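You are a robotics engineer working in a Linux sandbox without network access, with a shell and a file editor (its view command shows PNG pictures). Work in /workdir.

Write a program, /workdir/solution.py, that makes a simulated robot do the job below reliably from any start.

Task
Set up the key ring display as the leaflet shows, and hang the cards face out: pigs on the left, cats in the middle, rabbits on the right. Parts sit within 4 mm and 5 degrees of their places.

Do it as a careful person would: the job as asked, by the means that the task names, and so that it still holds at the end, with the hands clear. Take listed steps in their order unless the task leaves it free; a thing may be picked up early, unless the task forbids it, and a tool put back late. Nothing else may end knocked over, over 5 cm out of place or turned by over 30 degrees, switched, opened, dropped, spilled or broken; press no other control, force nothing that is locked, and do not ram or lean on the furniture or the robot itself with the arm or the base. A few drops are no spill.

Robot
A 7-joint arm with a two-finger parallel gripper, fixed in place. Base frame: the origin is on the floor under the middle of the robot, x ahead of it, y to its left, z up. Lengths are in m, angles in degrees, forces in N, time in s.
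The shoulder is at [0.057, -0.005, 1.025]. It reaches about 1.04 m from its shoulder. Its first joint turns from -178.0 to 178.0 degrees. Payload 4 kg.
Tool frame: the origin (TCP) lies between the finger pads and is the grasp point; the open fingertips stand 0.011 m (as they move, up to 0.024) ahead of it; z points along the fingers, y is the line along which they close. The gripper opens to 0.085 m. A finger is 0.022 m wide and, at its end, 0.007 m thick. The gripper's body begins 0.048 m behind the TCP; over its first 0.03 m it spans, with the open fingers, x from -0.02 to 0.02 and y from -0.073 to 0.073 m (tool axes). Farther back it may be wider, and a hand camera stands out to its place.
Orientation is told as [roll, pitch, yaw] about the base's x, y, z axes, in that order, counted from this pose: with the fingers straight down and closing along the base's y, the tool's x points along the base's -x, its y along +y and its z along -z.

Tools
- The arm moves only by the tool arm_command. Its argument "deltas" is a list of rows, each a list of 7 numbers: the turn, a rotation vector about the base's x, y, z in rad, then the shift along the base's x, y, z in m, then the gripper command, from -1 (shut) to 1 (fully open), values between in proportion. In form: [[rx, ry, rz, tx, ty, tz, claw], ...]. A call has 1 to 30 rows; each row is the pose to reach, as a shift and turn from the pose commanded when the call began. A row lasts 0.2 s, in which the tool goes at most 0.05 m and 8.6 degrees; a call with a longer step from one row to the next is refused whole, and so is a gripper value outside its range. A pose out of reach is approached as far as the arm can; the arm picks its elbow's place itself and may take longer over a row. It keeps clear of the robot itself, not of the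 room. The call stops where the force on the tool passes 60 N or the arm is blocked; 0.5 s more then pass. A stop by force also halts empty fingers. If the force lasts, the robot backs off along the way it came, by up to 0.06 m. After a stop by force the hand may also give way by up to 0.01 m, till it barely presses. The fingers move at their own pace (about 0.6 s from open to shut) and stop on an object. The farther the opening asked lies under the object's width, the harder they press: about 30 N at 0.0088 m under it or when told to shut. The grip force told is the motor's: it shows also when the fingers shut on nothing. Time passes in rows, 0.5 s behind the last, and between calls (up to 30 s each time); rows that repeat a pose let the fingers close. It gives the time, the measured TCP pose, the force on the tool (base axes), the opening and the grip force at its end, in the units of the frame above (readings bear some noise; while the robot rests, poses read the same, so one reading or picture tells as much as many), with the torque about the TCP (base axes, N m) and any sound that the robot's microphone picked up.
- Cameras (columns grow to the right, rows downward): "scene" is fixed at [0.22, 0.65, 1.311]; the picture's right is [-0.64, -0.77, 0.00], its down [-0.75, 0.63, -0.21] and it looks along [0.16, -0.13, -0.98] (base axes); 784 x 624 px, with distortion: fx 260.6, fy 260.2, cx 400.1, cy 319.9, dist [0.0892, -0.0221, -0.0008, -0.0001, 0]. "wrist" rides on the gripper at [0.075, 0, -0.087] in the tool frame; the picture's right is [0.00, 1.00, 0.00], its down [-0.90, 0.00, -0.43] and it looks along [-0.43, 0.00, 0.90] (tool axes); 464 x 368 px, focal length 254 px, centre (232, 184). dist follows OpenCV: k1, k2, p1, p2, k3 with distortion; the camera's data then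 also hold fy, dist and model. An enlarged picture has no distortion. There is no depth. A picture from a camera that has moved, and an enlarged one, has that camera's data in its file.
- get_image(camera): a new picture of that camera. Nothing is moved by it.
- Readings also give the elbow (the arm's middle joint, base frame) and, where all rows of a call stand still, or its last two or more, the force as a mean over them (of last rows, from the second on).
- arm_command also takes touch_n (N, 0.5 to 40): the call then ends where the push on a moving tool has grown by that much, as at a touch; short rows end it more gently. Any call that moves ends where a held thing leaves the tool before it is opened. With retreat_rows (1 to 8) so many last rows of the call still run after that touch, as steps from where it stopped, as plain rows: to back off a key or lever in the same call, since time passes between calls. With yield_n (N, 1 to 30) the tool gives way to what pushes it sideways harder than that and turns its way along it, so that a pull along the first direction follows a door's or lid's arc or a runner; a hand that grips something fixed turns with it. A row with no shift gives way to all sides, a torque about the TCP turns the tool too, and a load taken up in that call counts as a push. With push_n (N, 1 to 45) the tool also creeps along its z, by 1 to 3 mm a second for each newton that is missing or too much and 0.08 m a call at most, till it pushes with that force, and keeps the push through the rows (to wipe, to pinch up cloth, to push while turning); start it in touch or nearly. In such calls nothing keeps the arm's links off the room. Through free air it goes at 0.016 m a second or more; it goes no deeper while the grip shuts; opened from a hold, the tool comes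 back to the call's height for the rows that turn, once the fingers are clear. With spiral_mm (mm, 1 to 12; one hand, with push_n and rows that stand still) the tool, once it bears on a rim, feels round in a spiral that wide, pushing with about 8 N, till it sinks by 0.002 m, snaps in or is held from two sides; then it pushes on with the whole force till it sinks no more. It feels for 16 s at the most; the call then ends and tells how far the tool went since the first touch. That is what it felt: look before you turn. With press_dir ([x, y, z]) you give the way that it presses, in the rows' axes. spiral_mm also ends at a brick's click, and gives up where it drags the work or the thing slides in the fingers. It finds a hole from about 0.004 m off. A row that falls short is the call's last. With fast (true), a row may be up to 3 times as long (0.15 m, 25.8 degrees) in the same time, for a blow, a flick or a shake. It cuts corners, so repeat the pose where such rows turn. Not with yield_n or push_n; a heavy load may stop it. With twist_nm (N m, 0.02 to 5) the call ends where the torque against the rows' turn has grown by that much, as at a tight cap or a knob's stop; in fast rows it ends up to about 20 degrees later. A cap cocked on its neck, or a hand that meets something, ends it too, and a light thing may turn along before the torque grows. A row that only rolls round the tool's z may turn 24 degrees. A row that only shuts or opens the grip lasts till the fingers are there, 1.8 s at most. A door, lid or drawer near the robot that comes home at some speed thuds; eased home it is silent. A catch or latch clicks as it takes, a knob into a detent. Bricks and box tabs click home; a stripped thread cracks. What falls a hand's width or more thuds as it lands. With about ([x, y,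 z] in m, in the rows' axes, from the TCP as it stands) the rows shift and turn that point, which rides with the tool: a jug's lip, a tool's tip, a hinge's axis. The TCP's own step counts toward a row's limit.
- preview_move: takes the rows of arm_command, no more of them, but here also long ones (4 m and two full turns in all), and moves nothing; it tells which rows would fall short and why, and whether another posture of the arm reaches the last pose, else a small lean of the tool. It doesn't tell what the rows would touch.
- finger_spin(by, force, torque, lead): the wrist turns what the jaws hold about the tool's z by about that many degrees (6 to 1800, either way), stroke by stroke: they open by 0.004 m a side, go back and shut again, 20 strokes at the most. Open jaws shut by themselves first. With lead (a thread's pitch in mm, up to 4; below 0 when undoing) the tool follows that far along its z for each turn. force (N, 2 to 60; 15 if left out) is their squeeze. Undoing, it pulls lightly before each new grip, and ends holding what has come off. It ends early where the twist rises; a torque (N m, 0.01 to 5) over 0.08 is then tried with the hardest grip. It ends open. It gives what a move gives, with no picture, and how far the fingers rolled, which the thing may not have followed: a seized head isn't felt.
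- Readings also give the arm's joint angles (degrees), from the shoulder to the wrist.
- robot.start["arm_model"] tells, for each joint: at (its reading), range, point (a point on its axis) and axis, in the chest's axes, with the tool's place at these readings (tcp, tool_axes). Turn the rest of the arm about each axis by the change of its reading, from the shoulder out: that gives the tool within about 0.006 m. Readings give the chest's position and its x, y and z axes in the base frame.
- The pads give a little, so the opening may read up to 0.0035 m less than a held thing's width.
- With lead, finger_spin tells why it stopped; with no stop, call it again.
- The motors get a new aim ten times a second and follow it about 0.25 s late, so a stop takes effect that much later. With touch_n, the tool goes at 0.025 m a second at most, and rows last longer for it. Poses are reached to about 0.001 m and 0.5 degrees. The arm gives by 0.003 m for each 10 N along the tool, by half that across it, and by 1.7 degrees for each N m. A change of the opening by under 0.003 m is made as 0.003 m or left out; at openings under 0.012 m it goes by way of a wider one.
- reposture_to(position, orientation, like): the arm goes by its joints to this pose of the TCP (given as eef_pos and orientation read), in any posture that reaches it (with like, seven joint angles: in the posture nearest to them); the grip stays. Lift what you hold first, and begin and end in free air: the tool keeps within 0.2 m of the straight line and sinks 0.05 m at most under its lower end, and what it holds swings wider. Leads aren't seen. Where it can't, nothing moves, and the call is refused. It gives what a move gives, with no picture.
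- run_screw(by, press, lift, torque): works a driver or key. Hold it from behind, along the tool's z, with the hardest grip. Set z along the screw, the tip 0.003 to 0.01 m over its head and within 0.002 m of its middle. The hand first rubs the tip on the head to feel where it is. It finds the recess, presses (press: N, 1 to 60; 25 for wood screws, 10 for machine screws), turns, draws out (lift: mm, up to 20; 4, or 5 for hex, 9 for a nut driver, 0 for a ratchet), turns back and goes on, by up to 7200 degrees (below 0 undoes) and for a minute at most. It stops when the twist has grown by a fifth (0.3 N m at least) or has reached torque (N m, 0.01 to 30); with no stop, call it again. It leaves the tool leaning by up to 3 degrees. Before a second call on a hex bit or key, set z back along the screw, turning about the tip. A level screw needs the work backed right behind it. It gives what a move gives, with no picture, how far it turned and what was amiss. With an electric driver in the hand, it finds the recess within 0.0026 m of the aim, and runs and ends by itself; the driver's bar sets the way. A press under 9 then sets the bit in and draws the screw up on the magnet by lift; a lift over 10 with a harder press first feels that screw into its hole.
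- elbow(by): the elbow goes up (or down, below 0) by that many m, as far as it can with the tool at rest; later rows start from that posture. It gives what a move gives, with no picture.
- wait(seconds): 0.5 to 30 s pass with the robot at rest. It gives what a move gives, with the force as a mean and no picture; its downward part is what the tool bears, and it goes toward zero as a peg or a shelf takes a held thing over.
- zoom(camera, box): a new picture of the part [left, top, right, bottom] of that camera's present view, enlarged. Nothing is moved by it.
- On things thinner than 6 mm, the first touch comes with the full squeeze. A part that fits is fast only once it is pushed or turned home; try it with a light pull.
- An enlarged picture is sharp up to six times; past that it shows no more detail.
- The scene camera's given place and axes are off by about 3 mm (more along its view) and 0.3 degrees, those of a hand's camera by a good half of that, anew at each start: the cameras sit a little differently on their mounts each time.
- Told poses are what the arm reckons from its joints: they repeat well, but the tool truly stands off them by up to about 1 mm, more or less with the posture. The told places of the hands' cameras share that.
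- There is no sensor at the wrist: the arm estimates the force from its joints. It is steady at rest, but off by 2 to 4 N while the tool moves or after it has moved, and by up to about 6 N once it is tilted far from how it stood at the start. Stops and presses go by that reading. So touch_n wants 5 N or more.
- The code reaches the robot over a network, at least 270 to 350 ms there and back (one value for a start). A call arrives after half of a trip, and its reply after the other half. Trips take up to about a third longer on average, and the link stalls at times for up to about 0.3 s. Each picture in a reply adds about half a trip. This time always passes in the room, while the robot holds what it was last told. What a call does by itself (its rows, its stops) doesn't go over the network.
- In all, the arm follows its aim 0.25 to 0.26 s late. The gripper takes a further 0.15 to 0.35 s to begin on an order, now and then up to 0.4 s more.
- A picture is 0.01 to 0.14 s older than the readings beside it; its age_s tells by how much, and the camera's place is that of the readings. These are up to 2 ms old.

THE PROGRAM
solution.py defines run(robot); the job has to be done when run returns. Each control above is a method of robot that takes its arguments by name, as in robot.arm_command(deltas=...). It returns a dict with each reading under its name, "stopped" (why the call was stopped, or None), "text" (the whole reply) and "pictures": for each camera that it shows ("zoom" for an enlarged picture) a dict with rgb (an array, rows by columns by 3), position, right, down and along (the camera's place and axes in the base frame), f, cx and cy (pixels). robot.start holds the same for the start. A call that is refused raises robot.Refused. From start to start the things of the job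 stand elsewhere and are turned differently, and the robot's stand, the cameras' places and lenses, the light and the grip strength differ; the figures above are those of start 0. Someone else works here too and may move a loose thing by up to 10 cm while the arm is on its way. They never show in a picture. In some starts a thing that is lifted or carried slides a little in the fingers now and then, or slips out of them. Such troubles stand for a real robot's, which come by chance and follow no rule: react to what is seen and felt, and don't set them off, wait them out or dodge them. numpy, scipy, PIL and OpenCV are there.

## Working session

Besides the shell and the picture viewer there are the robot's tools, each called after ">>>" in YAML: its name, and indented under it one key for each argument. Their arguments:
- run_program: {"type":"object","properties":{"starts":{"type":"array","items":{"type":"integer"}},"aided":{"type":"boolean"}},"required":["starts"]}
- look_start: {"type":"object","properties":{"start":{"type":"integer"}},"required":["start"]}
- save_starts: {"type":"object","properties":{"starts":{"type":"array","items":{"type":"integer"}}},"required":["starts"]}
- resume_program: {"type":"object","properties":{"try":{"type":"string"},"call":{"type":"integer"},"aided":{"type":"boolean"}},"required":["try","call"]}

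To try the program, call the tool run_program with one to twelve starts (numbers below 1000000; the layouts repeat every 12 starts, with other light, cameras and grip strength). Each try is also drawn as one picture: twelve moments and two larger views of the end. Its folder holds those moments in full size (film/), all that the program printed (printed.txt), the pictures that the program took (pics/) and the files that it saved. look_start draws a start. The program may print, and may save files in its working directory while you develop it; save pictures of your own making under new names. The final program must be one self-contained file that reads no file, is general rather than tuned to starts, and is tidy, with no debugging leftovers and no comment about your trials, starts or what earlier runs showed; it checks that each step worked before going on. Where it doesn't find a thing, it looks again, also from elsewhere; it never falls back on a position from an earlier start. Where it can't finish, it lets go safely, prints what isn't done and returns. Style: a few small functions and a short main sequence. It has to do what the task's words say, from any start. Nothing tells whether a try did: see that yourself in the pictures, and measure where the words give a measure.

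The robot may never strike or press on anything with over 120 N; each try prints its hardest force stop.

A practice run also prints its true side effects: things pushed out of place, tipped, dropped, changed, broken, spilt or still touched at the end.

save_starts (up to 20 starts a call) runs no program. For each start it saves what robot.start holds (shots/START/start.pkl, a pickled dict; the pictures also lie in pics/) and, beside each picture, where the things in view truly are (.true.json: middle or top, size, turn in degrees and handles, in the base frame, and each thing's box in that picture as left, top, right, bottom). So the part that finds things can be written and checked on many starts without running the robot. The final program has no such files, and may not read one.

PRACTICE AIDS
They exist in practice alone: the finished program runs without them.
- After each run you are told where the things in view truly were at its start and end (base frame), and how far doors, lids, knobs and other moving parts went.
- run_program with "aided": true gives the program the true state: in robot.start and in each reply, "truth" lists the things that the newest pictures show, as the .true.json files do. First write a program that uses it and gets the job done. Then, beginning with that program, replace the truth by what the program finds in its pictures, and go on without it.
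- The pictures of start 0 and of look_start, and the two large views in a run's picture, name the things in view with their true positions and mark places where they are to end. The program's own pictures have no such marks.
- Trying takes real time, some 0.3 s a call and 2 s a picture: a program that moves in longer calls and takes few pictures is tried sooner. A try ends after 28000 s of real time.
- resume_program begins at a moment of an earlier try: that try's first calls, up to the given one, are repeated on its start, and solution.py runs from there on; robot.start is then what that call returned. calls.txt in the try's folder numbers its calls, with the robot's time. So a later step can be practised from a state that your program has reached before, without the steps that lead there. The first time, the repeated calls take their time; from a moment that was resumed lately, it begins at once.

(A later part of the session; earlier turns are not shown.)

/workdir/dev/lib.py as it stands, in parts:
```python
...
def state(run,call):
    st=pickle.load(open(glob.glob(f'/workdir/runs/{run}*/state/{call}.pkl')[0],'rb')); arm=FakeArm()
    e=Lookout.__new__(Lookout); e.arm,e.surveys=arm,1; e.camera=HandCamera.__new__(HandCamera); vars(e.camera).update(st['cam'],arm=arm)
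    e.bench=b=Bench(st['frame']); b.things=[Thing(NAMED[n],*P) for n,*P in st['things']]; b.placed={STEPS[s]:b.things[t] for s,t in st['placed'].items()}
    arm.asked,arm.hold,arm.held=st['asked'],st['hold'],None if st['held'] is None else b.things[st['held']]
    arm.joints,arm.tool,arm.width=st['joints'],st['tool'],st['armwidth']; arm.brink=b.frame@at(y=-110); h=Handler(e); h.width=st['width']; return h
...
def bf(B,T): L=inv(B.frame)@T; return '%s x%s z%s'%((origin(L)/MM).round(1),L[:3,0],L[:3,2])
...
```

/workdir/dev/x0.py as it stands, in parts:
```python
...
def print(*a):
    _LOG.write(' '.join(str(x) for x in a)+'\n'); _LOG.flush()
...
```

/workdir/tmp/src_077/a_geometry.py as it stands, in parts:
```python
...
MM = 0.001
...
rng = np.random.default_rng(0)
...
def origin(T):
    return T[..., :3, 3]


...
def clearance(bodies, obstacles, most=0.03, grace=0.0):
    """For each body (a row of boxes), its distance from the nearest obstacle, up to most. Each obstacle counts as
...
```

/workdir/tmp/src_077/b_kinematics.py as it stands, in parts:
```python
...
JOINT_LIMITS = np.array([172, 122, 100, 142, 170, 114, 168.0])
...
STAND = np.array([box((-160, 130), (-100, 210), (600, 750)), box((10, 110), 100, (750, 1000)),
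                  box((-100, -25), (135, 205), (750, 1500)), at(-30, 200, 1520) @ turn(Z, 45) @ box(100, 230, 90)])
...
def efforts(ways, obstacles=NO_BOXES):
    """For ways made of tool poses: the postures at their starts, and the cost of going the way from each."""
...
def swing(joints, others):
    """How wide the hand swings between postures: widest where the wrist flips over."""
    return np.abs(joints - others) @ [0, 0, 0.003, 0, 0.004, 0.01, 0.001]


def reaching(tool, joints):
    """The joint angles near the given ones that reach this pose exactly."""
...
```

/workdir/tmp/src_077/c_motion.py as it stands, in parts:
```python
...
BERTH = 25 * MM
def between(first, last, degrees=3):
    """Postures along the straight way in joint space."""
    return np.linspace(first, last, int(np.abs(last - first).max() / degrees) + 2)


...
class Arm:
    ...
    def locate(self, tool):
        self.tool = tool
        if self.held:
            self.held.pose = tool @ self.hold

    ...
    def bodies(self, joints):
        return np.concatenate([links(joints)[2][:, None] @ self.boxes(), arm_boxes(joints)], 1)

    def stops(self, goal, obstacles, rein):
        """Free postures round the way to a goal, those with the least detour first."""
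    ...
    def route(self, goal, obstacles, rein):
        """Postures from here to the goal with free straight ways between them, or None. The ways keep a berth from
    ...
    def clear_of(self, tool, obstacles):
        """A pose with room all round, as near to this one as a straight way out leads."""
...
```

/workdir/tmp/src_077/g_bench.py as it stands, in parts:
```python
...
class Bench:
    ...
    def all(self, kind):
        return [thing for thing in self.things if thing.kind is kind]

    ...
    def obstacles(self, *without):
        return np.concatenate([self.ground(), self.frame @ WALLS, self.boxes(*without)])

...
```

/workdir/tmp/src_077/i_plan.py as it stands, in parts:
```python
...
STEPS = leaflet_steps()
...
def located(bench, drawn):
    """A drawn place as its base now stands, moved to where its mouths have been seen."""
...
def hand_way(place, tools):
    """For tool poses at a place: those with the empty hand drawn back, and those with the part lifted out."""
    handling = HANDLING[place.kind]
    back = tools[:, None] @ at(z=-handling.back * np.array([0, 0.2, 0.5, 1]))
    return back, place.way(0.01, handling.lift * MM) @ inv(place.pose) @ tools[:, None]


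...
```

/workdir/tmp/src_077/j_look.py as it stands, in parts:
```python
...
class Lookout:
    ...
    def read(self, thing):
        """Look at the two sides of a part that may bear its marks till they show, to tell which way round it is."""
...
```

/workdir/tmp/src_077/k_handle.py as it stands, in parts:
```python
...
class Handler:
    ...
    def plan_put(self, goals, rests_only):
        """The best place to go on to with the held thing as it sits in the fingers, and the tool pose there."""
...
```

View /workdir/runs/077_start69/film.png

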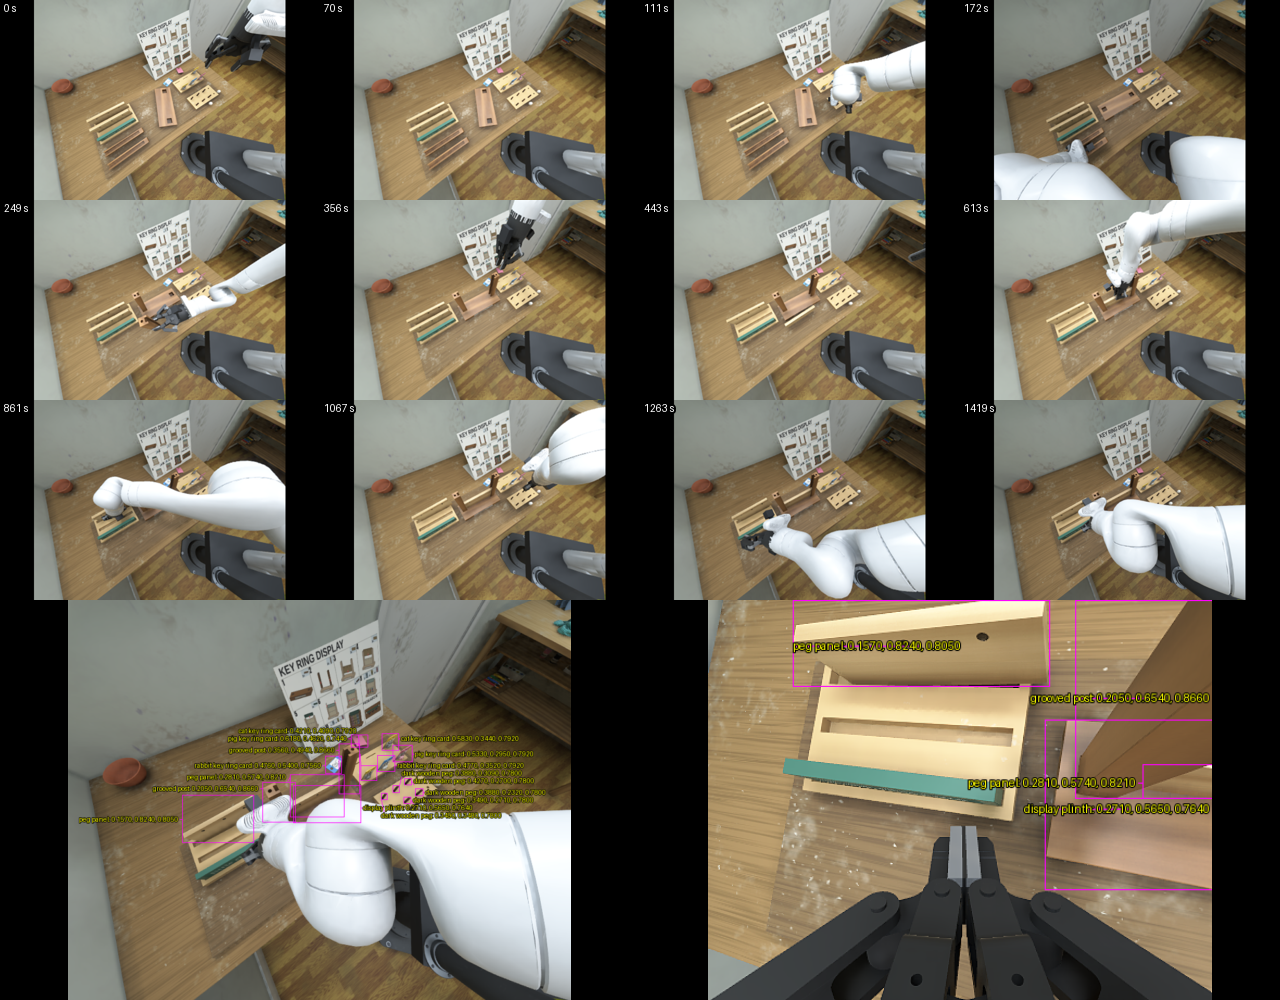

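```bash
cd /workdir && awk '$1>=325 && $1<=330 || $1>=455 && $1<=470' runs/077_start69/log.txt | cut -c1-160; for s in 65 66 67 68 70 71 72; do echo == $s; grep -E "TROUBLE|CHAOS|TEST|END|TWISTS|look_over" runs/077_start$s/log.txt | cut -c1-210 | sed "s/'carry_out', 'fe', 'fetch', //"; done
```

```text
330 1166s fit#142 panel [0.61 1] [-1.2 -0.4 -0.8] [-0.6 -5 6.1] ERR [-3.4 4.5 -5.7]
330 1168s fit#143 panel [0.82 0.51] [-123.5 125.8 3.4] [0.5 -0.5 -2.4] ERR [-12.7 -88 -43]
330 1168s fit#144 panel [0.65 1] [-0.1 -1.1 0.3] [0.1 -1 0.2] ERR [-2.6 3.9 -5.5]
330 1168s fit#145 panel [0.78 1] [-1.4 -2.5 -0.7] [-0.2 -1.5 2.2] ERR [-2.4 3.3 -3.5]
330 1168s fit#146 panel [0.84 0.63] [0.2 -0.6 0] [0.5 -0.7 -0.1] ERR [-11.9 -88.1 -43.1]
330 1168s fit#147 panel [0.85 0.42] [0.2 0.3 0] [0.1 0.2 -0.1] ERR [-12.7 -87.8 -43.1]
330 1168s examine panel[-277 61 13] x[-1 0 0] z[0 1 0] -> panel[-279 46 14] x[-1 0 0] z[0 -1 0.1] ERR [-12.7 -88 -43]
330 1168s missing [] undone [4, 5, 6, 7, 8, 9, 10, 11, 12, 13, 14, 15, 16, 17, 18, 19]
330 1168s carry_out step4 panel
330 1168s read panel[-279 46 14] x[-1 0 0] z[0 -1 0.1]
463 1556s fit#209 panel [0.53 1] [-0.8 -1.2 -2.2] [-5.3 -6.7 4.2] ERR [-0.4 5.8 -1.2]
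463 1557s fit#210 panel [0.54 1] [0.9 -2 -1] [-2 -3.9 2.6] ERR [2.9 7.3 -1.4]
463 1557s fit#211 panel [0.59 1] [-0.2 -0.8 -1.5] [-0.2 0 0.4] ERR [-0.6 5.7 -0.8]
463 1557s fit#212 panel [0.6 1] [0.3 -0.4 -0.7] [0.1 0 -0.3] ERR [-0.3 5.9 -1.5]
463 1558s fit#213 panel [0.65 1] [-0.1 1.5 0.7] [-0.3 1.2 -0.1] ERR [1.9 7.9 -1.5]
463 1558s fit#214 panel [0.67 1] [0.3 0.1 0.5] [0.3 0 -0.2] ERR [3.2 7.4 -1.6]
463 1558s examine panel[-273 138 45] x[1 0 0] z[0 0 1] -> panel[-264 140 56] x[1 -0.1 0.1] z[-0.1 0 1] ERR [2.9 7.3 -1.4]
463 1558s missing [] undone [4, 5, 6, 7, 8, 9, 10, 11, 12, 13, 14, 15, 16, 17, 18, 19]
463 1558s carry_out step4 panel
463 1558s read panel[-264 140 56] x[1 -0.1 0.1] z[-0.1 0 1]
465 1561s fit#215 panel [0.65 1] [-0.1 1.6 1.1] [1.4 1.3 -0.5] ERR [3 9.2 -1.9]
465 1561s fit#216 panel [0.75 1] [0.8 2.7 4.4] [-3.9 -1.4 1.9] ERR [1.2 3.5 0.5]
465 1562s fit#217 panel [0.75 1] [0.4 4 2.6] [-5.4 -0.8 2.3] ERR [1.2 3.3 0.5]
465 1562s fit#218 panel [0.75 1] [2.4 -1.5 7.6] [1.1 -6.8 4.7] ERR [1.2 3.5 0.4]
470 1585s fit#219 panel [0.72 1] [0 0 0.1] [-0.2 -0.1 -0.1] ERR [0.7 1.5 1]
470 1589s fit#220 panel [0.73 1] [0 0 0.4] [-0.4 -0.7 -0.1] ERR [0.7 1.7 1]
470 1590s fit#221 panel [0.77 1] [0 -0.2 -0.3] [0.9 0.5 -0.4] ERR [1 2.5 0.6]
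470 1590s fit#222 panel [0.76 1] [-0.1 0.5 0.4] [-0.3 1.3 -0.9] ERR [-0.4 2.2 0.2]
470 1590s fit#223 panel [0.77 1] [-0.1 -0.1 -0.3] [0.9 0.5 -0.4] ERR [1 2.6 0.6]
470 1590s fit#224 panel [0.77 1] [-0.1 0.6 0.5] [-0.4 1.3 -0.9] ERR [-0.4 2.3 0.1]
470 1590s examine panel[-265 137 58] x[1 0 0.1] z[-0.1 0 1] -> GONE ERR [1.2 3.5 0.5]
470 1590s TROUBLE Trouble('the panel has been moved') ['carry_out', 'fe', 'fetch', 'bring', 'read', 'sight']
470 1590s look_over
== 65
0 0s look_over
166 572s CHAOS drop post[54 61 173] x[-1 0 0] z[0 0 1]
168 576s TROUBLE Slipped('a thing slipped out of the fingers') ['bring', 'put', 'travel', 'reach', '<genexpr>', 'reposture', 'call', 'fingers', 'rows', 'note']
168 576s look_over
214 683s TROUBLE Trouble('a post is not to be seen') ['carry_out', 'fe', 'fetch']
214 683s look_over
282 844s TROUBLE Trouble('there is no place for the post as it is held') ['bring', 'plan_put']
287 867s look_over
474 1318s TEST shove True
487 1343s CHAOS drop finial[131 184 99] x[-0.4 -0.8 -0.4] z[0 -0.4 0.9]
489 1348s TROUBLE Slipped('a thing slipped out of the fingers') ['bring', 'put', 'travel', 'reach', '<genexpr>', 'reposture', 'call', 'fingers', 'rows', 'note']
489 1348s look_over
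550 1555s TROUBLE Trouble('the finial could not be taken') ['bring', 'pick']
551 1556s look_over
596 1756s TROUBLE Trouble('the finial could not be taken') ['bring', 'pick']
597 1758s look_over
1244 3204s TROUBLE Slipped('a thing slipped out of the fingers') ['bring', 'put', 'travel', 'reach', '<genexpr>', 'reposture', 'note']
1245 3205s look_over
1307 3402s END t 2809.8
== 66
0 0s look_over
413 1109s CHAOS drop peg[143 -50 106] x[1 -0.3 0] z[-0.1 -0.3 1]
415 1113s TROUBLE Slipped('a thing slipped out of the fingers') ['bring', 'put', 'travel', 'reach', '<genexpr>', 'reposture', 'call', 'fingers', 'rows', 'note']
415 1113s look_over
486 1339s TEST shove False
596 1591s CHAOS drop yellow card[394 234 158] x[0.1 -0.9 0.3] z[-0.9 -0.2 -0.4]
598 1594s TROUBLE Slipped('a thing slipped out of the fingers') ['carry_out', 'lay_out_cards', 'fe', 'fetch', 'free', '<genexpr>', 'park', 'bring', 'put', 'travel', 'reach', '<genexpr>', 'reposture', 'call', 'f
599 1595s look_over
693 1982s TROUBLE Slipped('a thing slipped out of the fingers') ['carry_out', 'lay_out_cards', 'fe', 'fetch', 'bring', 'put', 'travel', 'reach', '<genexpr>', 'reposture', 'note']
694 1984s look_over
1034 2699s TROUBLE Trouble('the peg has been moved') ['bring', 'pick', 'sight']
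1035 2702s look_over
1311 3345s look_over
1332 3416s END t 2828.6
== 67
0 0s look_over
124 415s TROUBLE Trouble('the post has gone astray') ['free', 'shove']
124 415s look_over
482 1409s TEST shove True
566 1566s TROUBLE Trouble('the finial did not go in') ['bring', 'put']
581 1609s look_over
755 2135s CHAOS drop peg[305 -105 92] x[1 0.2 0] z[0 -0.1 1]
757 2138s TROUBLE Slipped('a thing slipped out of the fingers') ['bring', 'put', 'travel', 'reach', '<genexpr>', 'reposture', 'call', 'fingers', 'rows', 'note']
758 2140s look_over
911 2604s TROUBLE Slipped('chaos') ['carry_out', 'lay_out_cards', 'fe', 'fetch', 'bring', 'put', 'travel', 'reach', '<genexpr>', 'reposture', 'call']
912 2605s look_over
990 2844s TROUBLE Slipped('a thing slipped out of the fingers') ['carry_out', 'lay_out_cards', 'fe', 'fetch', 'bring', 'put', 'travel', 'reach', '<genexpr>', 'reposture', 'note']
991 2846s look_over
1066 3050s TROUBLE Trouble('the yellow card has gone astray') ['carry_out', 'lay_out_cards', 'fe', 'fetch', 'free', 'shove']
1067 3054s look_over
1126 3401s END t 2757.7
== 68
0 0s look_over
140 469s TROUBLE Slipped('a thing slipped out of the fingers') ['bring', 'put', 'travel', 'reach', '<genexpr>', 'reposture', 'note']
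140 469s look_over
346 1012s TEST shove True
680 1888s CHAOS drop blue card[-7 -121 66] x[-0.7 0.4 0.6] z[-0.5 0.4 -0.8]
682 1891s TROUBLE Slipped('a thing slipped out of the fingers') ['carry_out', 'lay_out_cards', 'fe', 'fetch', 'bring', 'put', 'travel', 'reach', '<genexpr>', 'reposture', 'call', 'fingers', 'rows', 'note']
683 1893s look_over
827 2250s TROUBLE Slipped('a thing slipped out of the fingers') ['bring', 'put', 'check_mouths', 'go', 'line', 'follow', 'rows', 'note']
829 2257s look_over
911 2470s TROUBLE Trouble('the arm found no way') ['bring', 'put', 'travel']
913 2488s look_over
992 2688s TROUBLE Trouble('the arm found no way') ['bring', 'put', 'travel']
1000 2716s look_over
1259 3291s CHAOS drop peg[301 -76 142] x[0.4 -0.9 0.1] z[-0.7 -0.3 0.6]
1261 3294s TROUBLE Slipped('a thing slipped out of the fingers') ['bring', 'put', 'travel', 'reach', '<genexpr>', 'reposture', 'call', 'fingers', 'rows', 'note']
1262 3295s look_over
1312 3408s END t 2969.5
== 70
0 0s look_over
274 784s CHAOS drop panel[-260 134 138] x[1 0 0] z[0 0 1]
276 788s TROUBLE Slipped('a thing slipped out of the fingers') ['bring', 'put', 'travel', 'reach', '<genexpr>', 'reposture', 'call', 'fingers', 'rows', 'note']
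276 788s look_over
325 955s TEST shove True
709 1939s CHAOS drop pink card[254 76 100] x[1 -0.1 0.1] z[-0.1 -0.1 1]
711 1943s TROUBLE Slipped('a thing slipped out of the fingers') ['bring', 'put', 'travel', 'reach', '<genexpr>', 'reposture', 'call', 'fingers', 'rows', 'note']
712 1944s look_over
1259 3221s look_over
1343 3407s END t 2799.9
== 71
0 0s look_over
168 490s CHAOS drop panel[-252 44 161] x[1 -0.1 -0.1] z[0.1 0.2 1]
170 494s TROUBLE Slipped('a thing slipped out of the fingers') ['bring', 'put', 'travel', 'reach', '<genexpr>', 'reposture', 'call', 'fingers', 'rows', 'note']
170 494s look_over
223 651s TEST shove True
315 899s TROUBLE Slipped('a thing slipped out of the fingers') ['bring', 'pick', 'line', 'follow', 'rows', 'note']
315 899s look_over
466 1202s CHAOS drop peg[304 -114 89] x[0.7 -0.7 0] z[-0.1 0 1]
468 1206s TROUBLE Slipped('a thing slipped out of the fingers') ['bring', 'put', 'travel', 'reach', '<genexpr>', 'reposture', 'call', 'fingers', 'rows', 'note']
468 1206s look_over
849 2095s TROUBLE Slipped('a thing slipped out of the fingers') ['bring', 'put', 'travel', 'reach', '<genexpr>', 'reposture', 'note']
850 2097s look_over
965 2345s TROUBLE Trouble('the peg could not be taken') ['bring', 'pick']
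966 2346s look_over
1103 2628s TROUBLE Trouble('the pink card could not be taken') ['bring', 'pick']
1105 2631s look_over
1388 3233s look_over
1460 3394s TROUBLE Trouble("the blue card can't be reached") ['free']
1461 3399s look_over
1462 3401s END t 2906.2
== 72
0 0s look_over
259 765s CHAOS drop panel[-86 -40 286] x[1 0 -0.1] z[0.1 0.1 1]
261 769s TROUBLE Slipped('a thing slipped out of the fingers') ['bring', 'put', 'travel', 'reach', '<genexpr>', 'reposture', 'call', 'fingers', 'rows', 'note']
261 769s look_over
305 867s TEST shove True
384 1090s TROUBLE Trouble('the panel has gone astray') ['free', 'shove']
384 1090s look_over
502 1419s CHAOS drop finial[341 -80 125] x[1 0.3 0] z[0 0.1 1]
504 1421s TROUBLE Slipped('a thing slipped out of the fingers') ['bring', 'put', 'travel', 'reach', '<genexpr>', 'reposture', 'call', 'fingers', 'rows', 'note']
504 1421s look_over
798 2168s TROUBLE Slipped('a thing slipped out of the fingers') ['carry_out', 'lay_out_cards', 'fe', 'fetch', 'bring', 'pick', 'line', 'follow', 'rows', 'note']
800 2172s look_over
1246 3112s TROUBLE Trouble('the arm found no way') ['bring', 'put', 'travel']
1254 3143s look_over
1382 3400s END t 2881.1
```

```bash
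cd /workdir && f(){ echo "== $1"; grep -v "fit#" runs/077_start$1/log.txt | awk -v a=$2 -v b=$3 '$1>=a && $1<=b' | cut -c1-190 | grep -v "arm_command"; }; f 70 1255 1400; f 71 1385 1470; awk '$1>=1405 && $1<=1460' runs/077_start71/log.txt | grep "blue" | cut -c1-150
```

```text
== 70
1259 3221s PEGS [-8.5 85] 86 [-8.5 85] 86 [-9.9 85] 86 [-9.2 169] 86 [-8.5 170] 85 [-9.2 170] 84
1259 3221s look_over
1323 3358s recall 
1323 3363s missing [] undone []
1334 3381s reseat step16 peg
1343 3407s END t 2799.9
== 71
1388 3233s PEGS [-8.9 86] 85 [-9.2 85] 86 [-8.2 86] 85 [-8.9 170] 85 [-9.2 170] 95 [-9 170] 85
1388 3233s look_over
1449 3362s recall 
1449 3366s inspect blue card[66 79 72] x[1 -0.3 0] z[0 0 1] 
1452 3378s missing [] undone [13]
1460 3389s PEGS [-8.9 86] 85 [-9.2 85] 86 [-8.2 86] 85 [-8.9 170] 85 [-9.2 170] 95 [-9 170] 85
1460 3389s carry_out step13 blue card
1460 3389s free step13 blue card[63 78 73] x[1 0 0] z[0 -0.1 1]
1460 3389s shove blue card[64 78 73] x[1 -0.3 0] z[0 0 1]
1460 3394s TROUBLE Trouble("the blue card can't be reached") ['carry_out', 'fe', 'fetch', 'free']
1461 3399s PEGS [-8.9 86] 85 [-9.2 85] 86 [-8.2 86] 85 [-8.9 170] 85 [-9.2 170] 95 [-9 170] 85
1461 3399s look_over
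1462 3401s END t 2906.2
1417 3292s fit#619 blue card [0.92 0.96] [-0.7 0.7 1.4] [-0.4 -1.1 0.4] ERR [0.6 6 0.2]
1424 3303s fit#624 blue card [0.43 0.64] [0.5 0.8 -1] [-0.2 1.4 -0.2] ERR [-1.3 7.5 -85.2]
1424 3303s fit#625 blue card [0.93 1] [-0.6 1.2 -15.9] [0.9 0.2 0.3] ERR [0.3 7.4 -84.7]
1427 3307s fit#627 blue card [0.43 0.66] [0.3 0.9 -2.7] [0.1 1.6 -0.5] ERR [-1.1 7.7 -85.6]
1427 3307s fit#628 blue card [0.93 1] [-0.6 1.2 -15.9] [0.7 -0.1 0.4] ERR [0.5 6.9 -84.7]
1449 3366s inspect blue card[66 79 72] x[1 -0.3 0] z[0 0 1] 
1452 3377s fit#641 blue card [0.66 0.96] [-0.8 -0.1 -0.8] [0 -0.3 -0.2] ERR [2.1 7.4 -84.6]
1452 3378s fit#642 blue card [0.94 1] [-0.1 -0.1 0.3] [-1.9 1 0.4] ERR [-0.2 7 -84]
1460 3389s carry_out step13 blue card
1460 3389s free step13 blue card[63 78 73] x[1 0 0] z[0 -0.1 1]
1460 3389s shove blue card[64 78 73] x[1 -0.3 0] z[0 0 1]
1460 3394s TROUBLE Trouble("the blue card can't be reached") ['carry_out', 'fe', 'fetch', 'free']
```

```bash
cd /workdir && f(){ echo "== $1"; grep -v "fit#" runs/077_start$1/log.txt | awk -v a=$2 -v b=$3 '$1>=a && $1<=b' | cut -c1-170 | grep -v "arm_command\|PEGS"; }; f 68 880 1075; f 72 1225 1330; f 67 100 160; f 67 1040 1130
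```

```text
== 68
885 2376s recall 
894 2422s examine yellow card[-13 -20 11] x[1 0 0] z[0 -1 -0.3] -> yellow card[-14 -20 11] x[1 0 0] z[0 -1 -0.3] ERR [-0.1 -0.4 0.5]
894 2422s missing [] undone [12, 13, 14, 15, 16, 17, 18, 19]
900 2433s carry_out step12 yellow card
900 2433s pick yellow card[-319 -104 2] x[0 1 0] z[-1 0 0] grip46@[0 -1 6] z[0 1 -0.3] x[0 0.3 1] 
909 2452s grasp -> True w45.9 g18
911 2456s put step12 yellow card[-1 80 74] x[1 0 0] z[0 -0.1 1] 
911 2470s TROUBLE Trouble('the arm found no way') ['carry_out', 'fe', 'fetch', 'bring', 'put', 'travel']
911 2470s park yellow card[-319 -104 27] x[0 1 0] z[-1 0 0]
911 2472s put rest yellow card[-225 -78 1] x[0 1 0] z[-1 0 0] 
912 2487s reposture_to 0 F [1.8 0 0.5] w40.7 STOP thing left the tool; the commanded 
913 2488s look_over
971 2605s recall 
975 2639s examine yellow card[-258 -85 -1] x[0 1 0] z[-1 0 0] -> yellow card[-258 -85 1] x[0 1 0] z[-1 0 0] ERR [0.1 -1.1 -0.4]
975 2639s missing [] undone [12, 13, 14, 15, 16, 17, 18, 19]
980 2649s carry_out step12 yellow card
980 2649s pick yellow card[-258 -85 1] x[0 1 0] z[-1 0 0] grip46@[0 -1 20] z[0 1 -0.3] x[0 -0.3 -1] 
990 2669s grasp -> True w45.9 g19
992 2673s put step12 yellow card[-1 81 74] x[1 0 0] z[0 -0.1 1] 
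992 2688s TROUBLE Trouble('the arm found no way') ['carry_out', 'fe', 'fetch', 'bring', 'put', 'travel']
992 2688s park yellow card[-257 -85 28] x[0 1 0] z[-1 0 0]
992 2690s put rest yellow card[-225 -78 1] x[0 1 0] z[-1 0 0] 
996 2707s release left 0.6
997 2712s insert 0.0 -> True 
997 2712s inspect yellow card[-225 -78 1] x[0 1 0] z[-1 0 0] 
1000 2716s look_over
1050 2855s recall 
1050 2872s missing [] undone [12, 13, 14, 15, 16, 17, 18, 19]
1055 2888s carry_out step12 yellow card
1055 2888s pick yellow card[-225 -77 2] x[0 1 0] z[-1 0 0] grip46@[0 -4 -22] z[0 0.9 -0.5] x[0 -0.5 -0.9] 
1063 2911s grasp -> True w45.9 g20
1065 2915s put step12 yellow card[0 80 73] x[1 0 0] z[0 -0.1 1] 
== 72
1225 3043s reseat step8 peg
1233 3065s carry_out step18 yellow card
1233 3065s pick yellow card[80 130 2] x[0 -1 0] z[1 0 0] grip46@[0 1 6] z[0 1 0] x[0 0 -1] 
1244 3088s grasp -> True w46.1 g19
1246 3092s put step18 yellow card[1 -25 157] x[1 0 0] z[0 -0.1 1] 
1246 3112s TROUBLE Trouble('the arm found no way') ['carry_out', 'fe', 'fetch', 'bring', 'put', 'travel']
1246 3112s park yellow card[80 130 27] x[0 -1 0] z[1 0 0]
1246 3115s put rest yellow card[75 130 1] x[0 -1 0] z[1 0 0] 
1250 3134s release left 0.3
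1251 3138s insert 0.0 -> True 
1251 3138s inspect yellow card[75 130 1] x[0 -1 0] z[1 0 0] 
1254 3143s look_over
1315 3268s recall 
1315 3276s missing [] undone [18, 19]
1325 3291s reseat step8 peg
== 67
100 317s drag 
106 328s grasp -> True w29.6 g28
109 357s inspect plinth[0 40 13] x[1 0 0] z[0 0 1] 
111 361s carry_out step1 post
111 361s pick post[-292 -127 14] x[0 0 1] z[-1 0 0] grip30@[-8 0 25] z[-1 0 0] x[0 0 -1] 
114 368s free step1 post[-110 51 117] x[1 0 0] z[0 0 1]
114 368s shove post[-290 -62 16] x[0 0 1] z[-1 0 0]
124 415s examine post[-331 -60 16] x[0 0 1] z[-1 0 0] -> GONE ERR [-36.9 1.6 0.2]
124 415s TROUBLE Trouble('the post has gone astray') ['carry_out', 'fe', 'fetch', 'free', 'shove']
124 415s look_over
144 448s recall 
144 451s inspect header[-295 18 33] x[-1 0 0] z[0 0 1] 
146 459s inspect post[-287 -104 15] x[0 0 1] z[-1 0 0] 
148 483s inspect post[-293 -61 13] x[0 -0.1 1] z[-1 0 0] 
152 500s missing [] undone [1, 2, 3, 4, 5, 6, 7, 8, 9, 10, 11, 12, 13, 14, 15, 16, 17, 18, 19]
152 500s set_plinth 
152 500s carry_out step1 post
152 500s free step1 post[-110 51 117] x[1 0 0] z[0 0 1]
152 500s shove post[-293 -61 17] x[0 0 1] z[-1 0 0]
== 67
1048 2959s recall 
1053 3007s examine yellow card[-280 199 6] x[0.4 0.9 -0.2] z[0.9 -0.5 -0.2] -> yellow card[-281 201 4] x[0.4 0.9 -0.2] z[0.9 -0.5 -0.2] ERR [0.2 0.2 -0.4]
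1053 3007s missing [] undone [11, 12, 13, 14, 15, 16, 17, 18, 19]
1054 3010s carry_out step11 pink card
1054 3011s free step12 yellow card[2 29 73] x[1 0 0] z[0 -0.1 1]
1054 3011s shove yellow card[-281 201 4] x[0.4 0.9 -0.2] z[0.9 -0.5 -0.2]
1066 3050s examine yellow card[-216 231 4] x[0.4 0.9 -0.2] z[0.9 -0.5 -0.2] -> GONE ERR [64.3 30.2 1.6]
1066 3050s TROUBLE Trouble('the yellow card has gone astray') ['carry_out', 'lay_out_cards', 'fe', 'fetch', 'free', 'shove']
1067 3054s look_over
1122 3380s recall 
1122 3387s inspect header[9 53 226] x[1 0 0] z[0 0 1] 
1126 3401s END t 2757.7
```

```bash
cd /workdir && cat src/c_motion.py
```

```text
# ---------------------------------------------------------------- moving the arm

FLIP = np.diag([-1.0, 1, -1])
BERTH = 25 * MM


def between(first, last, degrees=3):
    """Postures along the straight way in joint space."""
    return np.linspace(first, last, int(np.abs(last - first).max() / degrees) + 2)


def swings_wide(first, last):
    """Whether the tool strays too far from the straight line for one reposture."""
    way = origin(links(between(first, last))[2])
    aside = norm(way - np.linspace(way[0], way[-1], len(way)), axis=1).max()
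    return aside > 0.12 or way[:, 2].min() < min(way[0, 2], way[-1, 2]) - 0.03


def straying(points, ends, rein, brink):
    """The ways to these points from where a carried thing should be: within rein of the line between two ends, and
    not much nearer to the bench's front edge than they are, or than the brink (a frame whose y points away from it)."""
    line = ends[1] - ends[0]
    off = points - ends[0] - np.clip((points - ends[0]) @ line / (line @ line + 1e-9), 0, 1)[:, None] * line
    over = (np.append(ends, [origin(brink)], 0) @ brink[:3, 1]).min() - max(rein - 0.06, 0) / 4 - points @ brink[:3, 1]
    return unit(off) * np.clip(norm(off, axis=1, keepdims=True) - rein, 0, 0.15) - np.clip(over, 0, 0.15)[:, None] * brink[:3, 1]


def reined(joints, *bounds):
    """Postures like these in which the TCP does not stray."""
    for _ in range(4):
        points = origin(links(joints[:, None] + np.eye(8, 7, -1))[2])
        joints = joints - (straying(points[:, 0], *bounds)[:, None] @ np.linalg.pinv(points[:, 1:] - points[:, :1], 0.02))[:, 0]
    return joints


class Arm:
    """The robot with its last readings, the opening asked of its fingers, and what it holds at which pose in the tool."""

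    def __init__(self, robot):
        self.robot, self.asked, self.gripped, self.held, self.hold, self.brink = robot, OPEN, 0, None, EYE, EYE
        self.note(robot.start)

    def take(self, thing):
        self.held, self.hold = thing, inv(self.tool) @ thing.pose

    def boxes(self):
        """The hand and what it holds, in the tool frame."""
        return np.concatenate([hand_boxes(self.width), self.hold @ self.held.kind.shape.boxes if self.held else NO_BOXES])

    def screens(self):
        """What of the hand and its load hides things from its camera, in the tool frame."""
        return np.concatenate([hand_screens(self.width), self.hold @ self.held.kind.shape.screens if self.held else NO_BOXES])

    def locate(self, tool):
        self.tool = tool
        if self.held:
            self.held.pose = tool @ self.hold

    def note(self, reply):
        rotation = Rotation.from_euler("xyz", reply["orientation"], degrees=True).as_matrix()
        self.locate(pose(rotation @ FLIP, reply["eef_pos"]))
        self.joints, self.width, self.reply = np.array(reply["joint angles"]), reply["width"], reply
        if self.held and self.width < self.gripped - 3.5 * MM:
            self.held.lost, self.held = True, None
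            raise Slipped("a thing slipped out of the fingers")
        return reply["stopped"]

    def rows(self, steps, openings=None, **options):
        openings = np.full(len(steps), self.asked) if openings is None else openings
        self.asked, claws = openings[-1], np.clip(2 * np.array(openings) / OPEN - 1, -1, 1)
        return self.note(self.robot.arm_command(deltas=np.column_stack([steps, claws]).tolist(), **options))

    def fingers(self, opening):
        self.rows(np.zeros((4, 6)), [opening] * 4)

    def follow(self, poses, **options):
        """Go through these poses, one a row. Gives the reason if the move was stopped."""
        last = self.tool
        for first in range(0, len(poses), 30):
            part = poses[first:first + 30]
            stopped, last = self.rows(step_between(last, part), **options), part[-1]
            if stopped:
                return stopped

    def line(self, goal, pace=0.025, **options):
        return self.follow(straight(self.tool, goal, pace), **options)

    def go(self, goal, pace=0.025):
        """Go straight through free air, and make sure of having arrived."""
        for _ in range(2):
            if self.line(goal, pace):
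                raise Trouble("the arm met something")
            distance, angle = apart(self.tool, goal)
            if distance < 1.5 * MM and angle < 1:
                return
        if distance > 3 * MM or angle > 2:
            raise Trouble("the arm fell short of a pose")

    def feel(self, goal, way, pace, force=6):
        """Come to the goal along a direction, unless something is in the way: a touch that is felt twice in the
        same spot. Gives whether the way was free."""
        left = np.inf
        for _ in range(5):
            before, left = left, (origin(goal) - origin(self.tool)) @ way
            if before - left < MM or before < np.inf and left < 3 * MM:
                break
            if not self.follow(straight(shift(-left * way) @ goal, goal, pace), touch_n=force):
                return True
            pace = min(pace, 2 * MM)
        return False

    def bodies(self, joints):
        return np.concatenate([links(joints)[2][:, None] @ self.boxes(), arm_boxes(joints)], 1)

    def stops(self, goal, obstacles, rein):
        """Free postures round the way to a goal, those with the least detour first."""
        ends = np.array([self.joints, goal])
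        stops = ends[0] + np.clip(rng.uniform(-0.3, 1.3, (300, 1)), 0, 1) * (goal - ends[0])
        stops += rng.normal(size=(300, 7)) * rng.uniform(3, 35, (300, 1)) * [0.5, 0.7, 0.5, 0.7, 0.7, 0.7, 0.7]
        stops = reined(stops, origin(links(ends)[2]), 0.6 * rein, self.brink)
        stops = stops[(np.abs(stops) < JOINT_LIMITS).all(1) & (stops[:, 3] > 10)]
        stops = stops[clearance(self.bodies(stops), obstacles) > BERTH]
        detour = sum(norm(stops - end, axis=1) + 400 * apart(links(stops)[2], links(end)[2])[0] for end in ends)
        return stops[np.argsort(detour)]

    def route(self, goal, obstacles, rein):
        """Postures from here to the goal with free straight ways between them, or None. The ways keep a berth from
        each obstacle as wide as their ends do, keep the TCP from straying, and shun the posture
        with both shoulder and wrist stretched straight."""
        ends = np.array([self.joints, goal])
        bodies, bent = self.bodies(ends), min(np.hypot(ends[:, 1], ends[:, 5]).min(), 25) - 3
        grace, line = [BERTH - clearance(bodies, [obstacle], BERTH).min() for obstacle in obstacles], origin(links(ends)[2])

        def free(joints):
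            return (np.hypot(joints[:, 1], joints[:, 5]).min() > bent
                    and np.abs(straying(origin(links(joints[::2])[2]), line, rein, self.brink)).max() < MM
                    and clearance(self.bodies(joints), obstacles, BERTH, grace).min() > BERTH - 3 * MM)

        def joined(ways, stop):
            """The first of these ways, or one that ends near the stop, led on to the stop; None if none is free."""
            near = sorted(ways[1:], key=lambda way: norm(way[-1] - stop) + 15 * len(way))
            return next((way + [stop] for way in ways[:1] + near[:2] if free(between(way[-1], stop))), None)

        leaving, arriving = [[self.joints]], [[goal]]
        if clearance(bodies[1:], obstacles)[0] < 5 * MM:
            return None
        if joined(leaving, goal):
            return [goal]
        for _ in range(3):
            for stop in self.stops(goal, obstacles, rein)[::2]:
                out, back = joined(leaving, stop), joined(arriving, stop)
                if out and back:
                    return out[1:] + back[-2::-1]
                leaving, arriving = leaving + [out] * bool(out), arriving + [back] * bool(back)

    def reposture(self, joints, splits=3):
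        """Go by the joints, in halves where the way is too curved for one go."""
        if not (splits and swings_wide(self.joints, joints)):
            tool = links(joints)[2]
            with warnings.catch_warnings():
                warnings.simplefilter("ignore")
                angles = Rotation.from_matrix(tool[:3, :3] @ FLIP).as_euler("xyz", degrees=True)
            try:
                if self.note(self.robot.reposture_to(position=origin(tool).tolist(), orientation=angles.tolist(),
                                                     like=joints.tolist())):
                    raise Trouble("the arm met something on its way")
                return True
            except self.robot.Refused:
                splits = min(splits, 2)
        return splits and self.reposture((self.joints + joints) / 2, splits - 1) and self.reposture(joints, splits - 1)

    def clear_of(self, tool, obstacles):
        """A pose with room all round, as near to this one as a straight way out leads."""
        ways = unit(np.array([Z, -tool[:3, 2], Z - tool[:3, 2], *(rng.normal(size=(30, 3)) + Z - tool[:3, 2])]))
        lengths = np.arange(13) * 0.01
        tools = (shift(ways[:, None] * lengths[:, None]) @ tool).reshape(-1, 1, 4, 4)
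        room = clearance(tools @ self.boxes(), obstacles, 1.5 * BERTH).reshape(len(ways), -1)
        if room[0, 0] > BERTH:
            return tool
        worth = room - 0.1 * lengths - 0.004 * np.minimum(efforts(tools)[1].min(1), 99).reshape(room.shape)
        worth[np.minimum.accumulate(room, 1) < room[0, 0] - MM] = -np.inf
        return tool if worth.max() < worth[0, 0] + 3 * MM else tools[worth.argmax(), 0]

    def leave(self, obstacles):
        if (outside := self.clear_of(self.tool, obstacles)) is not self.tool:
            self.line(outside, 0.012)

    def reach(self, goal, obstacles, then=(), like=None):
        """Go round the obstacles to a pose, in a posture from which straight moves reach the poses in then, and
        like the one given. What the hand holds is carried near the straight line. Gives whether there is a way."""
        self.leave(obstacles)
        reins = [(0.09, 2), (0.18, 2), (0.3, 3)] * bool(self.held) + [(2.0, 5)]
        for entry, (rein, count) in itertools.product((self.clear_of(goal, obstacles), goal), reins):
            (joints,), (cost,) = efforts(np.array([[entry, goal, *then]]), obstacles)
            cost += swing(joints, self.joints if like is None else like)
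            for best in np.argsort(cost)[:min(count, np.isfinite(cost).sum())]:
                stops = self.route(reaching(entry, joints[best]), np.concatenate([obstacles, STAND]), rein)
                if stops and all(self.reposture(stop) for stop in stops):
                    if entry is not goal:
                        self.go(goal, 0.012)
                    return True
        return False

    def travel(self, goal, obstacles, then=(), like=None):
        if not self.reach(goal, obstacles, then, like):
            raise Trouble("the arm found no way")
```

```bash
cd /workdir && export OMP_NUM_THREADS=1 OPENBLAS_NUM_THREADS=1 && ls runs/077_start68/state | sort -n | tr '\n' ' ' | tail -c 300; cat > tmp/nw.py <<'E'
exec(open('/workdir/dev/lib.py').read())
for run,call,si in [('077_start68',911,12),('077_start68',992,12),('077_start72',1246,18)]:
    h=state(run,call); B=h.bench; arm=h.arm; goal=located(B,STEPS[si])
    if not arm.held: print('not held'); continue
    place,tool=h.plan_put([goal],False); (back,),(lifted,)=hand_way(place,tool[None]); obstacles=h.eyes.obstacles(); g=lifted[-1]
    print(run,call,place is goal,'joints',arm.joints.round(),bf(B,arm.tool),'->',bf(B,g))
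    out=arm.clear_of(arm.tool,obstacles); print(' leave',(origin(out)-origin(arm.tool))/MM)
    if out is not arm.tool: arm.joints=reaching(out,arm.joints); arm.locate(out)
    for entry in (arm.clear_of(g,obstacles),g):
        (joints,),(cost,)=efforts(np.array([[entry,g,tool,back[-1]]]),obstacles); cost+=swing(joints,arm.joints)
        print(' entry',(origin(entry)-origin(g))/MM,np.sort(cost)[:6])
        for best in np.argsort(cost)[:min(5,np.isfinite(cost).sum())]:
            q=reaching(entry,joints[best]); t=time.time(); r=[arm.route(q,np.concatenate([obstacles,STAND]),rein) for rein in (0.3,2.0)]
            print('   ',q.round(),clearance(arm.bodies(q[None]),np.concatenate([obstacles,STAND]))/MM,[x and len(x) for x in r],round(time.time()-t,1))
E
python tmp/nw.py; sed -n 1,101p src/b_kinematics.py | grep -n "def efforts" -A32
```

```text
581.pkl 591.pkl 601.pkl 615.pkl 627.pkl 643.pkl 656.pkl 665.pkl 678.pkl 682.pkl 741.pkl 742.pkl 752.pkl 767.pkl 777.pkl 805.pkl 817.pkl 827.pkl 894.pkl 900.pkl 911.pkl 975.pkl 980.pkl 992.pkl 1050.pkl 1055.pkl 1065.pkl 1096.pkl 1106.pkl 1140.pkl 1153.pkl 1193.pkl 1206.pkl 1243.pkl 1258.pkl 1261.pkl 077_start68 911 True joints [  94.   70.  -32.   40. -144.  -90. -162.] [-331.8 -104.1   49.2] x[-0.97 -0.01 -0.26] z[ 0.26  0.   -0.97] -> [-2.3  8.6 94.6] x[0.01 0.21 0.98] z[ 0.01  0.98 -0.21]
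 leave [0. 0. 0.]
 entry [-10.74  -3.07  16.59] [1.67 2.32 4.97  inf  inf  inf]
    [ 96.  64.   0. 142. -51. -94. -21.] [14.52] [None, None] 1.6
    [  83.   66.  -15.  141.  -50. -106.  -12.] [11.21] [None, None] 2.0
    [ 96.  64.   0. 142. 129.  94. 159.] [14.52] [None, None] 1.6
 entry [0. 0. 0.] [1.37 1.85 4.74  inf  inf  inf]
    [ 93.  67.   0. 140. -49. -96. -22.] [14.49] [None, None] 1.8
    [  81.   69.  -14.  140.  -47. -107.  -11.] [14.49] [None, None] 1.4
    [ 93.  67.   0. 140. 131.  96. 158.] [14.49] [None, None] 0.8
077_start68 992 True joints [  94.   63.  -16.   52.   22.   80. -156.] [-283.6  -84.8   49.9] x[ 0.97 -0.    0.26] z[ 0.26 -0.   -0.97] -> [ -2.4   9.  108.3] x[ 0.01 -0.21 -0.98] z[ 0.02  0.98 -0.21]
 leave [0. 0. 0.]
 entry [-82.64  80.04  34.12] [2.06  inf  inf  inf  inf  inf]
    [ 94.  57. -18. 125. 118.  91.   7.] [28.7] [2, 2] 0.2
 entry [0. 0. 0.] [1.7  2.23  inf  inf  inf  inf]
    [ 94.  65.   0. 141. 130.  94. -19.] [14.49] [None, None] 1.1
    [ 81.  67. -15. 140. 131. 106.  -9.] [14.49] [None, None] 1.3
077_start72 1246 True joints [53. 68. -2. 37.  2. 75. 84.] [ 87.2 129.6  47.7] x[-1.   -0.01  0.01] z[-0.01  0.   -1.  ] -> [  0.  -94.6 172.3] x[ 0.    0.05 -1.  ] z[0.   1.   0.05]
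 leave [0. 0. 0.]
 entry [0. 0. 0.] [2.58 3.79  inf  inf  inf  inf]
    [ 95.  69.   0. 142. 126. 112. -24.] [17.12] [None, None] 1.9
    [  95.   69.    0.  142.  -54. -112.  156.] [17.12] [None, None] 1.5
 entry [0. 0. 0.] [2.58 3.79  inf  inf  inf  inf]
    [ 95.  69.   0. 142. 126. 112. -24.] [17.12] [None, None] 1.7
    [  95.   69.    0.  142.  -54. -112.  156.] [17.12] [None, None] 1.4
76:def efforts(ways, obstacles=NO_BOXES):
77-    """For ways made of tool poses: the postures at their starts, and the cost of going the way from each."""
78-    joints, strain = postures(ways.reshape(-1, 4, 4))
79-    joints, strain = joints.reshape(*ways.shape[:2], -1, 7), strain.reshape(*ways.shape[:2], -1)
80-    jumps = np.abs(np.diff(joints, axis=1)).max((1, 3), initial=0)
81-    cost = strain.max(1) + 0.02 * np.maximum(jumps - 45, 0)
82-    bodies = arm_boxes(np.swapaxes(joints, 1, 2)[np.isfinite(cost)]).reshape(-1, 2 * ways.shape[1], 4, 4)
83-    room = clearance(bodies, np.concatenate([obstacles, STAND]), 0.02)
84-    cost[np.isfinite(cost)] += np.where(room < 0.01, np.inf, 50 * (0.02 - room))
85-    return joints[:, 0], cost
86-
87-
88-def swing(joints, others):
89-    """How wide the hand swings between postures: widest where the wrist flips over."""
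90-    return np.abs(joints - others) @ [0, 0, 0.003, 0, 0.004, 0.01, 0.001]
91-
92-
93-def reaching(tool, joints):
94-    """The joint angles near the given ones that reach this pose exactly."""
95-    for _ in range(3):
96-        tools = links(joints + np.eye(8, 7, -1))[2]
97-        slopes = step_between(tools[0], tools[1:]).T
98-        joints = joints + np.linalg.lstsq(slopes, step_between(tools[0], tool), rcond=0.01)[0]
99-    return joints
100-
101-
```

```bash
cd /workdir && export OMP_NUM_THREADS=1 OPENBLAS_NUM_THREADS=1 && cat > tmp/nw2.py <<'E'
exec(open('/workdir/dev/lib.py').read())
for run,call,si in [('077_start68',911,12),('077_start72',1246,18)]:
    h=state(run,call); B=h.bench; arm=h.arm; goal=located(B,STEPS[si])
    place,tool=h.plan_put([goal],False); (back,),(lifted,)=hand_way(place,tool[None]); obstacles=np.concatenate([h.eyes.obstacles(),STAND]); g=lifted[-1]
    (joints,),(cost,)=efforts(np.array([[g,tool,back[-1]]]),obstacles); q=reaching(g,joints[cost.argmin()])
    ends=np.array([arm.joints,q]); bodies=arm.bodies(ends)
    C=np.array([[clearance(bodies[1:,k:k+1],[o],0.03)[0] for o in obstacles] for k in range(bodies.shape[1])])
    print(run,bodies.shape,len(obstacles),[(k,j,(origin(inv(B.frame)@obstacles[j])/MM).round().tolist(),round(C[k,j]/MM)) for k,j in zip(*np.nonzero(C<0.025))])
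    grace=[BERTH - clearance(bodies, [o], BERTH).min() for o in obstacles]
    for rein in (0.3,2.0):
        S=arm.stops(q,obstacles,rein); n=np.zeros(2,int)
        for s in S:
            n+=[clearance(arm.bodies(between(e,s)),obstacles,BERTH,grace).min()>BERTH-3*MM for e in ends]
        print(len(S),n)
    # small steps round the goal
    S=q+rng.normal(size=(2000,7))*rng.uniform(1,10,(2000,1)); S=S[(np.abs(S)<JOINT_LIMITS).all(1)]; c=clearance(arm.bodies(S),obstacles); print(len(S),(c>BERTH).sum(),JOINT_LIMITS)
    S=S[c>BERTH]; ok=[clearance(arm.bodies(between(q,s)),obstacles,BERTH,grace).min()>BERTH-3*MM for s in S]; print(sum(ok)); print((S[ok]-q)[:5].round())
E
python tmp/nw2.py; grep -n "STAND" src/b_kinematics.py
```

```text
077_start68 (2, 16, 4, 4) 42 [(np.int64(11), np.int64(40), [-27.0, -423.0, 377.0], 24), (np.int64(12), np.int64(21), [-1.0, 91.0, 15.0], 14)]
21 [17  0]
25 [15  0]
1307 17 [172. 122. 100. 142. 170. 114. 168.]
0
[]
077_start72 (2, 16, 4, 4) 42 [(np.int64(11), np.int64(40), [-34.0, -519.0, 377.0], 17), (np.int64(14), np.int64(40), [-34.0, -519.0, 377.0], 25), (np.int64(15), np.int64(40), [-34.0, -519.0, 377.0], 19)]
41 [23  0]
44 [28  0]
680 11 [172. 122. 100. 142. 170. 114. 168.]
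0
[]
9:STAND = np.array([box((-160, 130), (-100, 210), (600, 750)), box((10, 110), 100, (750, 1000)),
83:    room = clearance(bodies, np.concatenate([obstacles, STAND]), 0.02)
```

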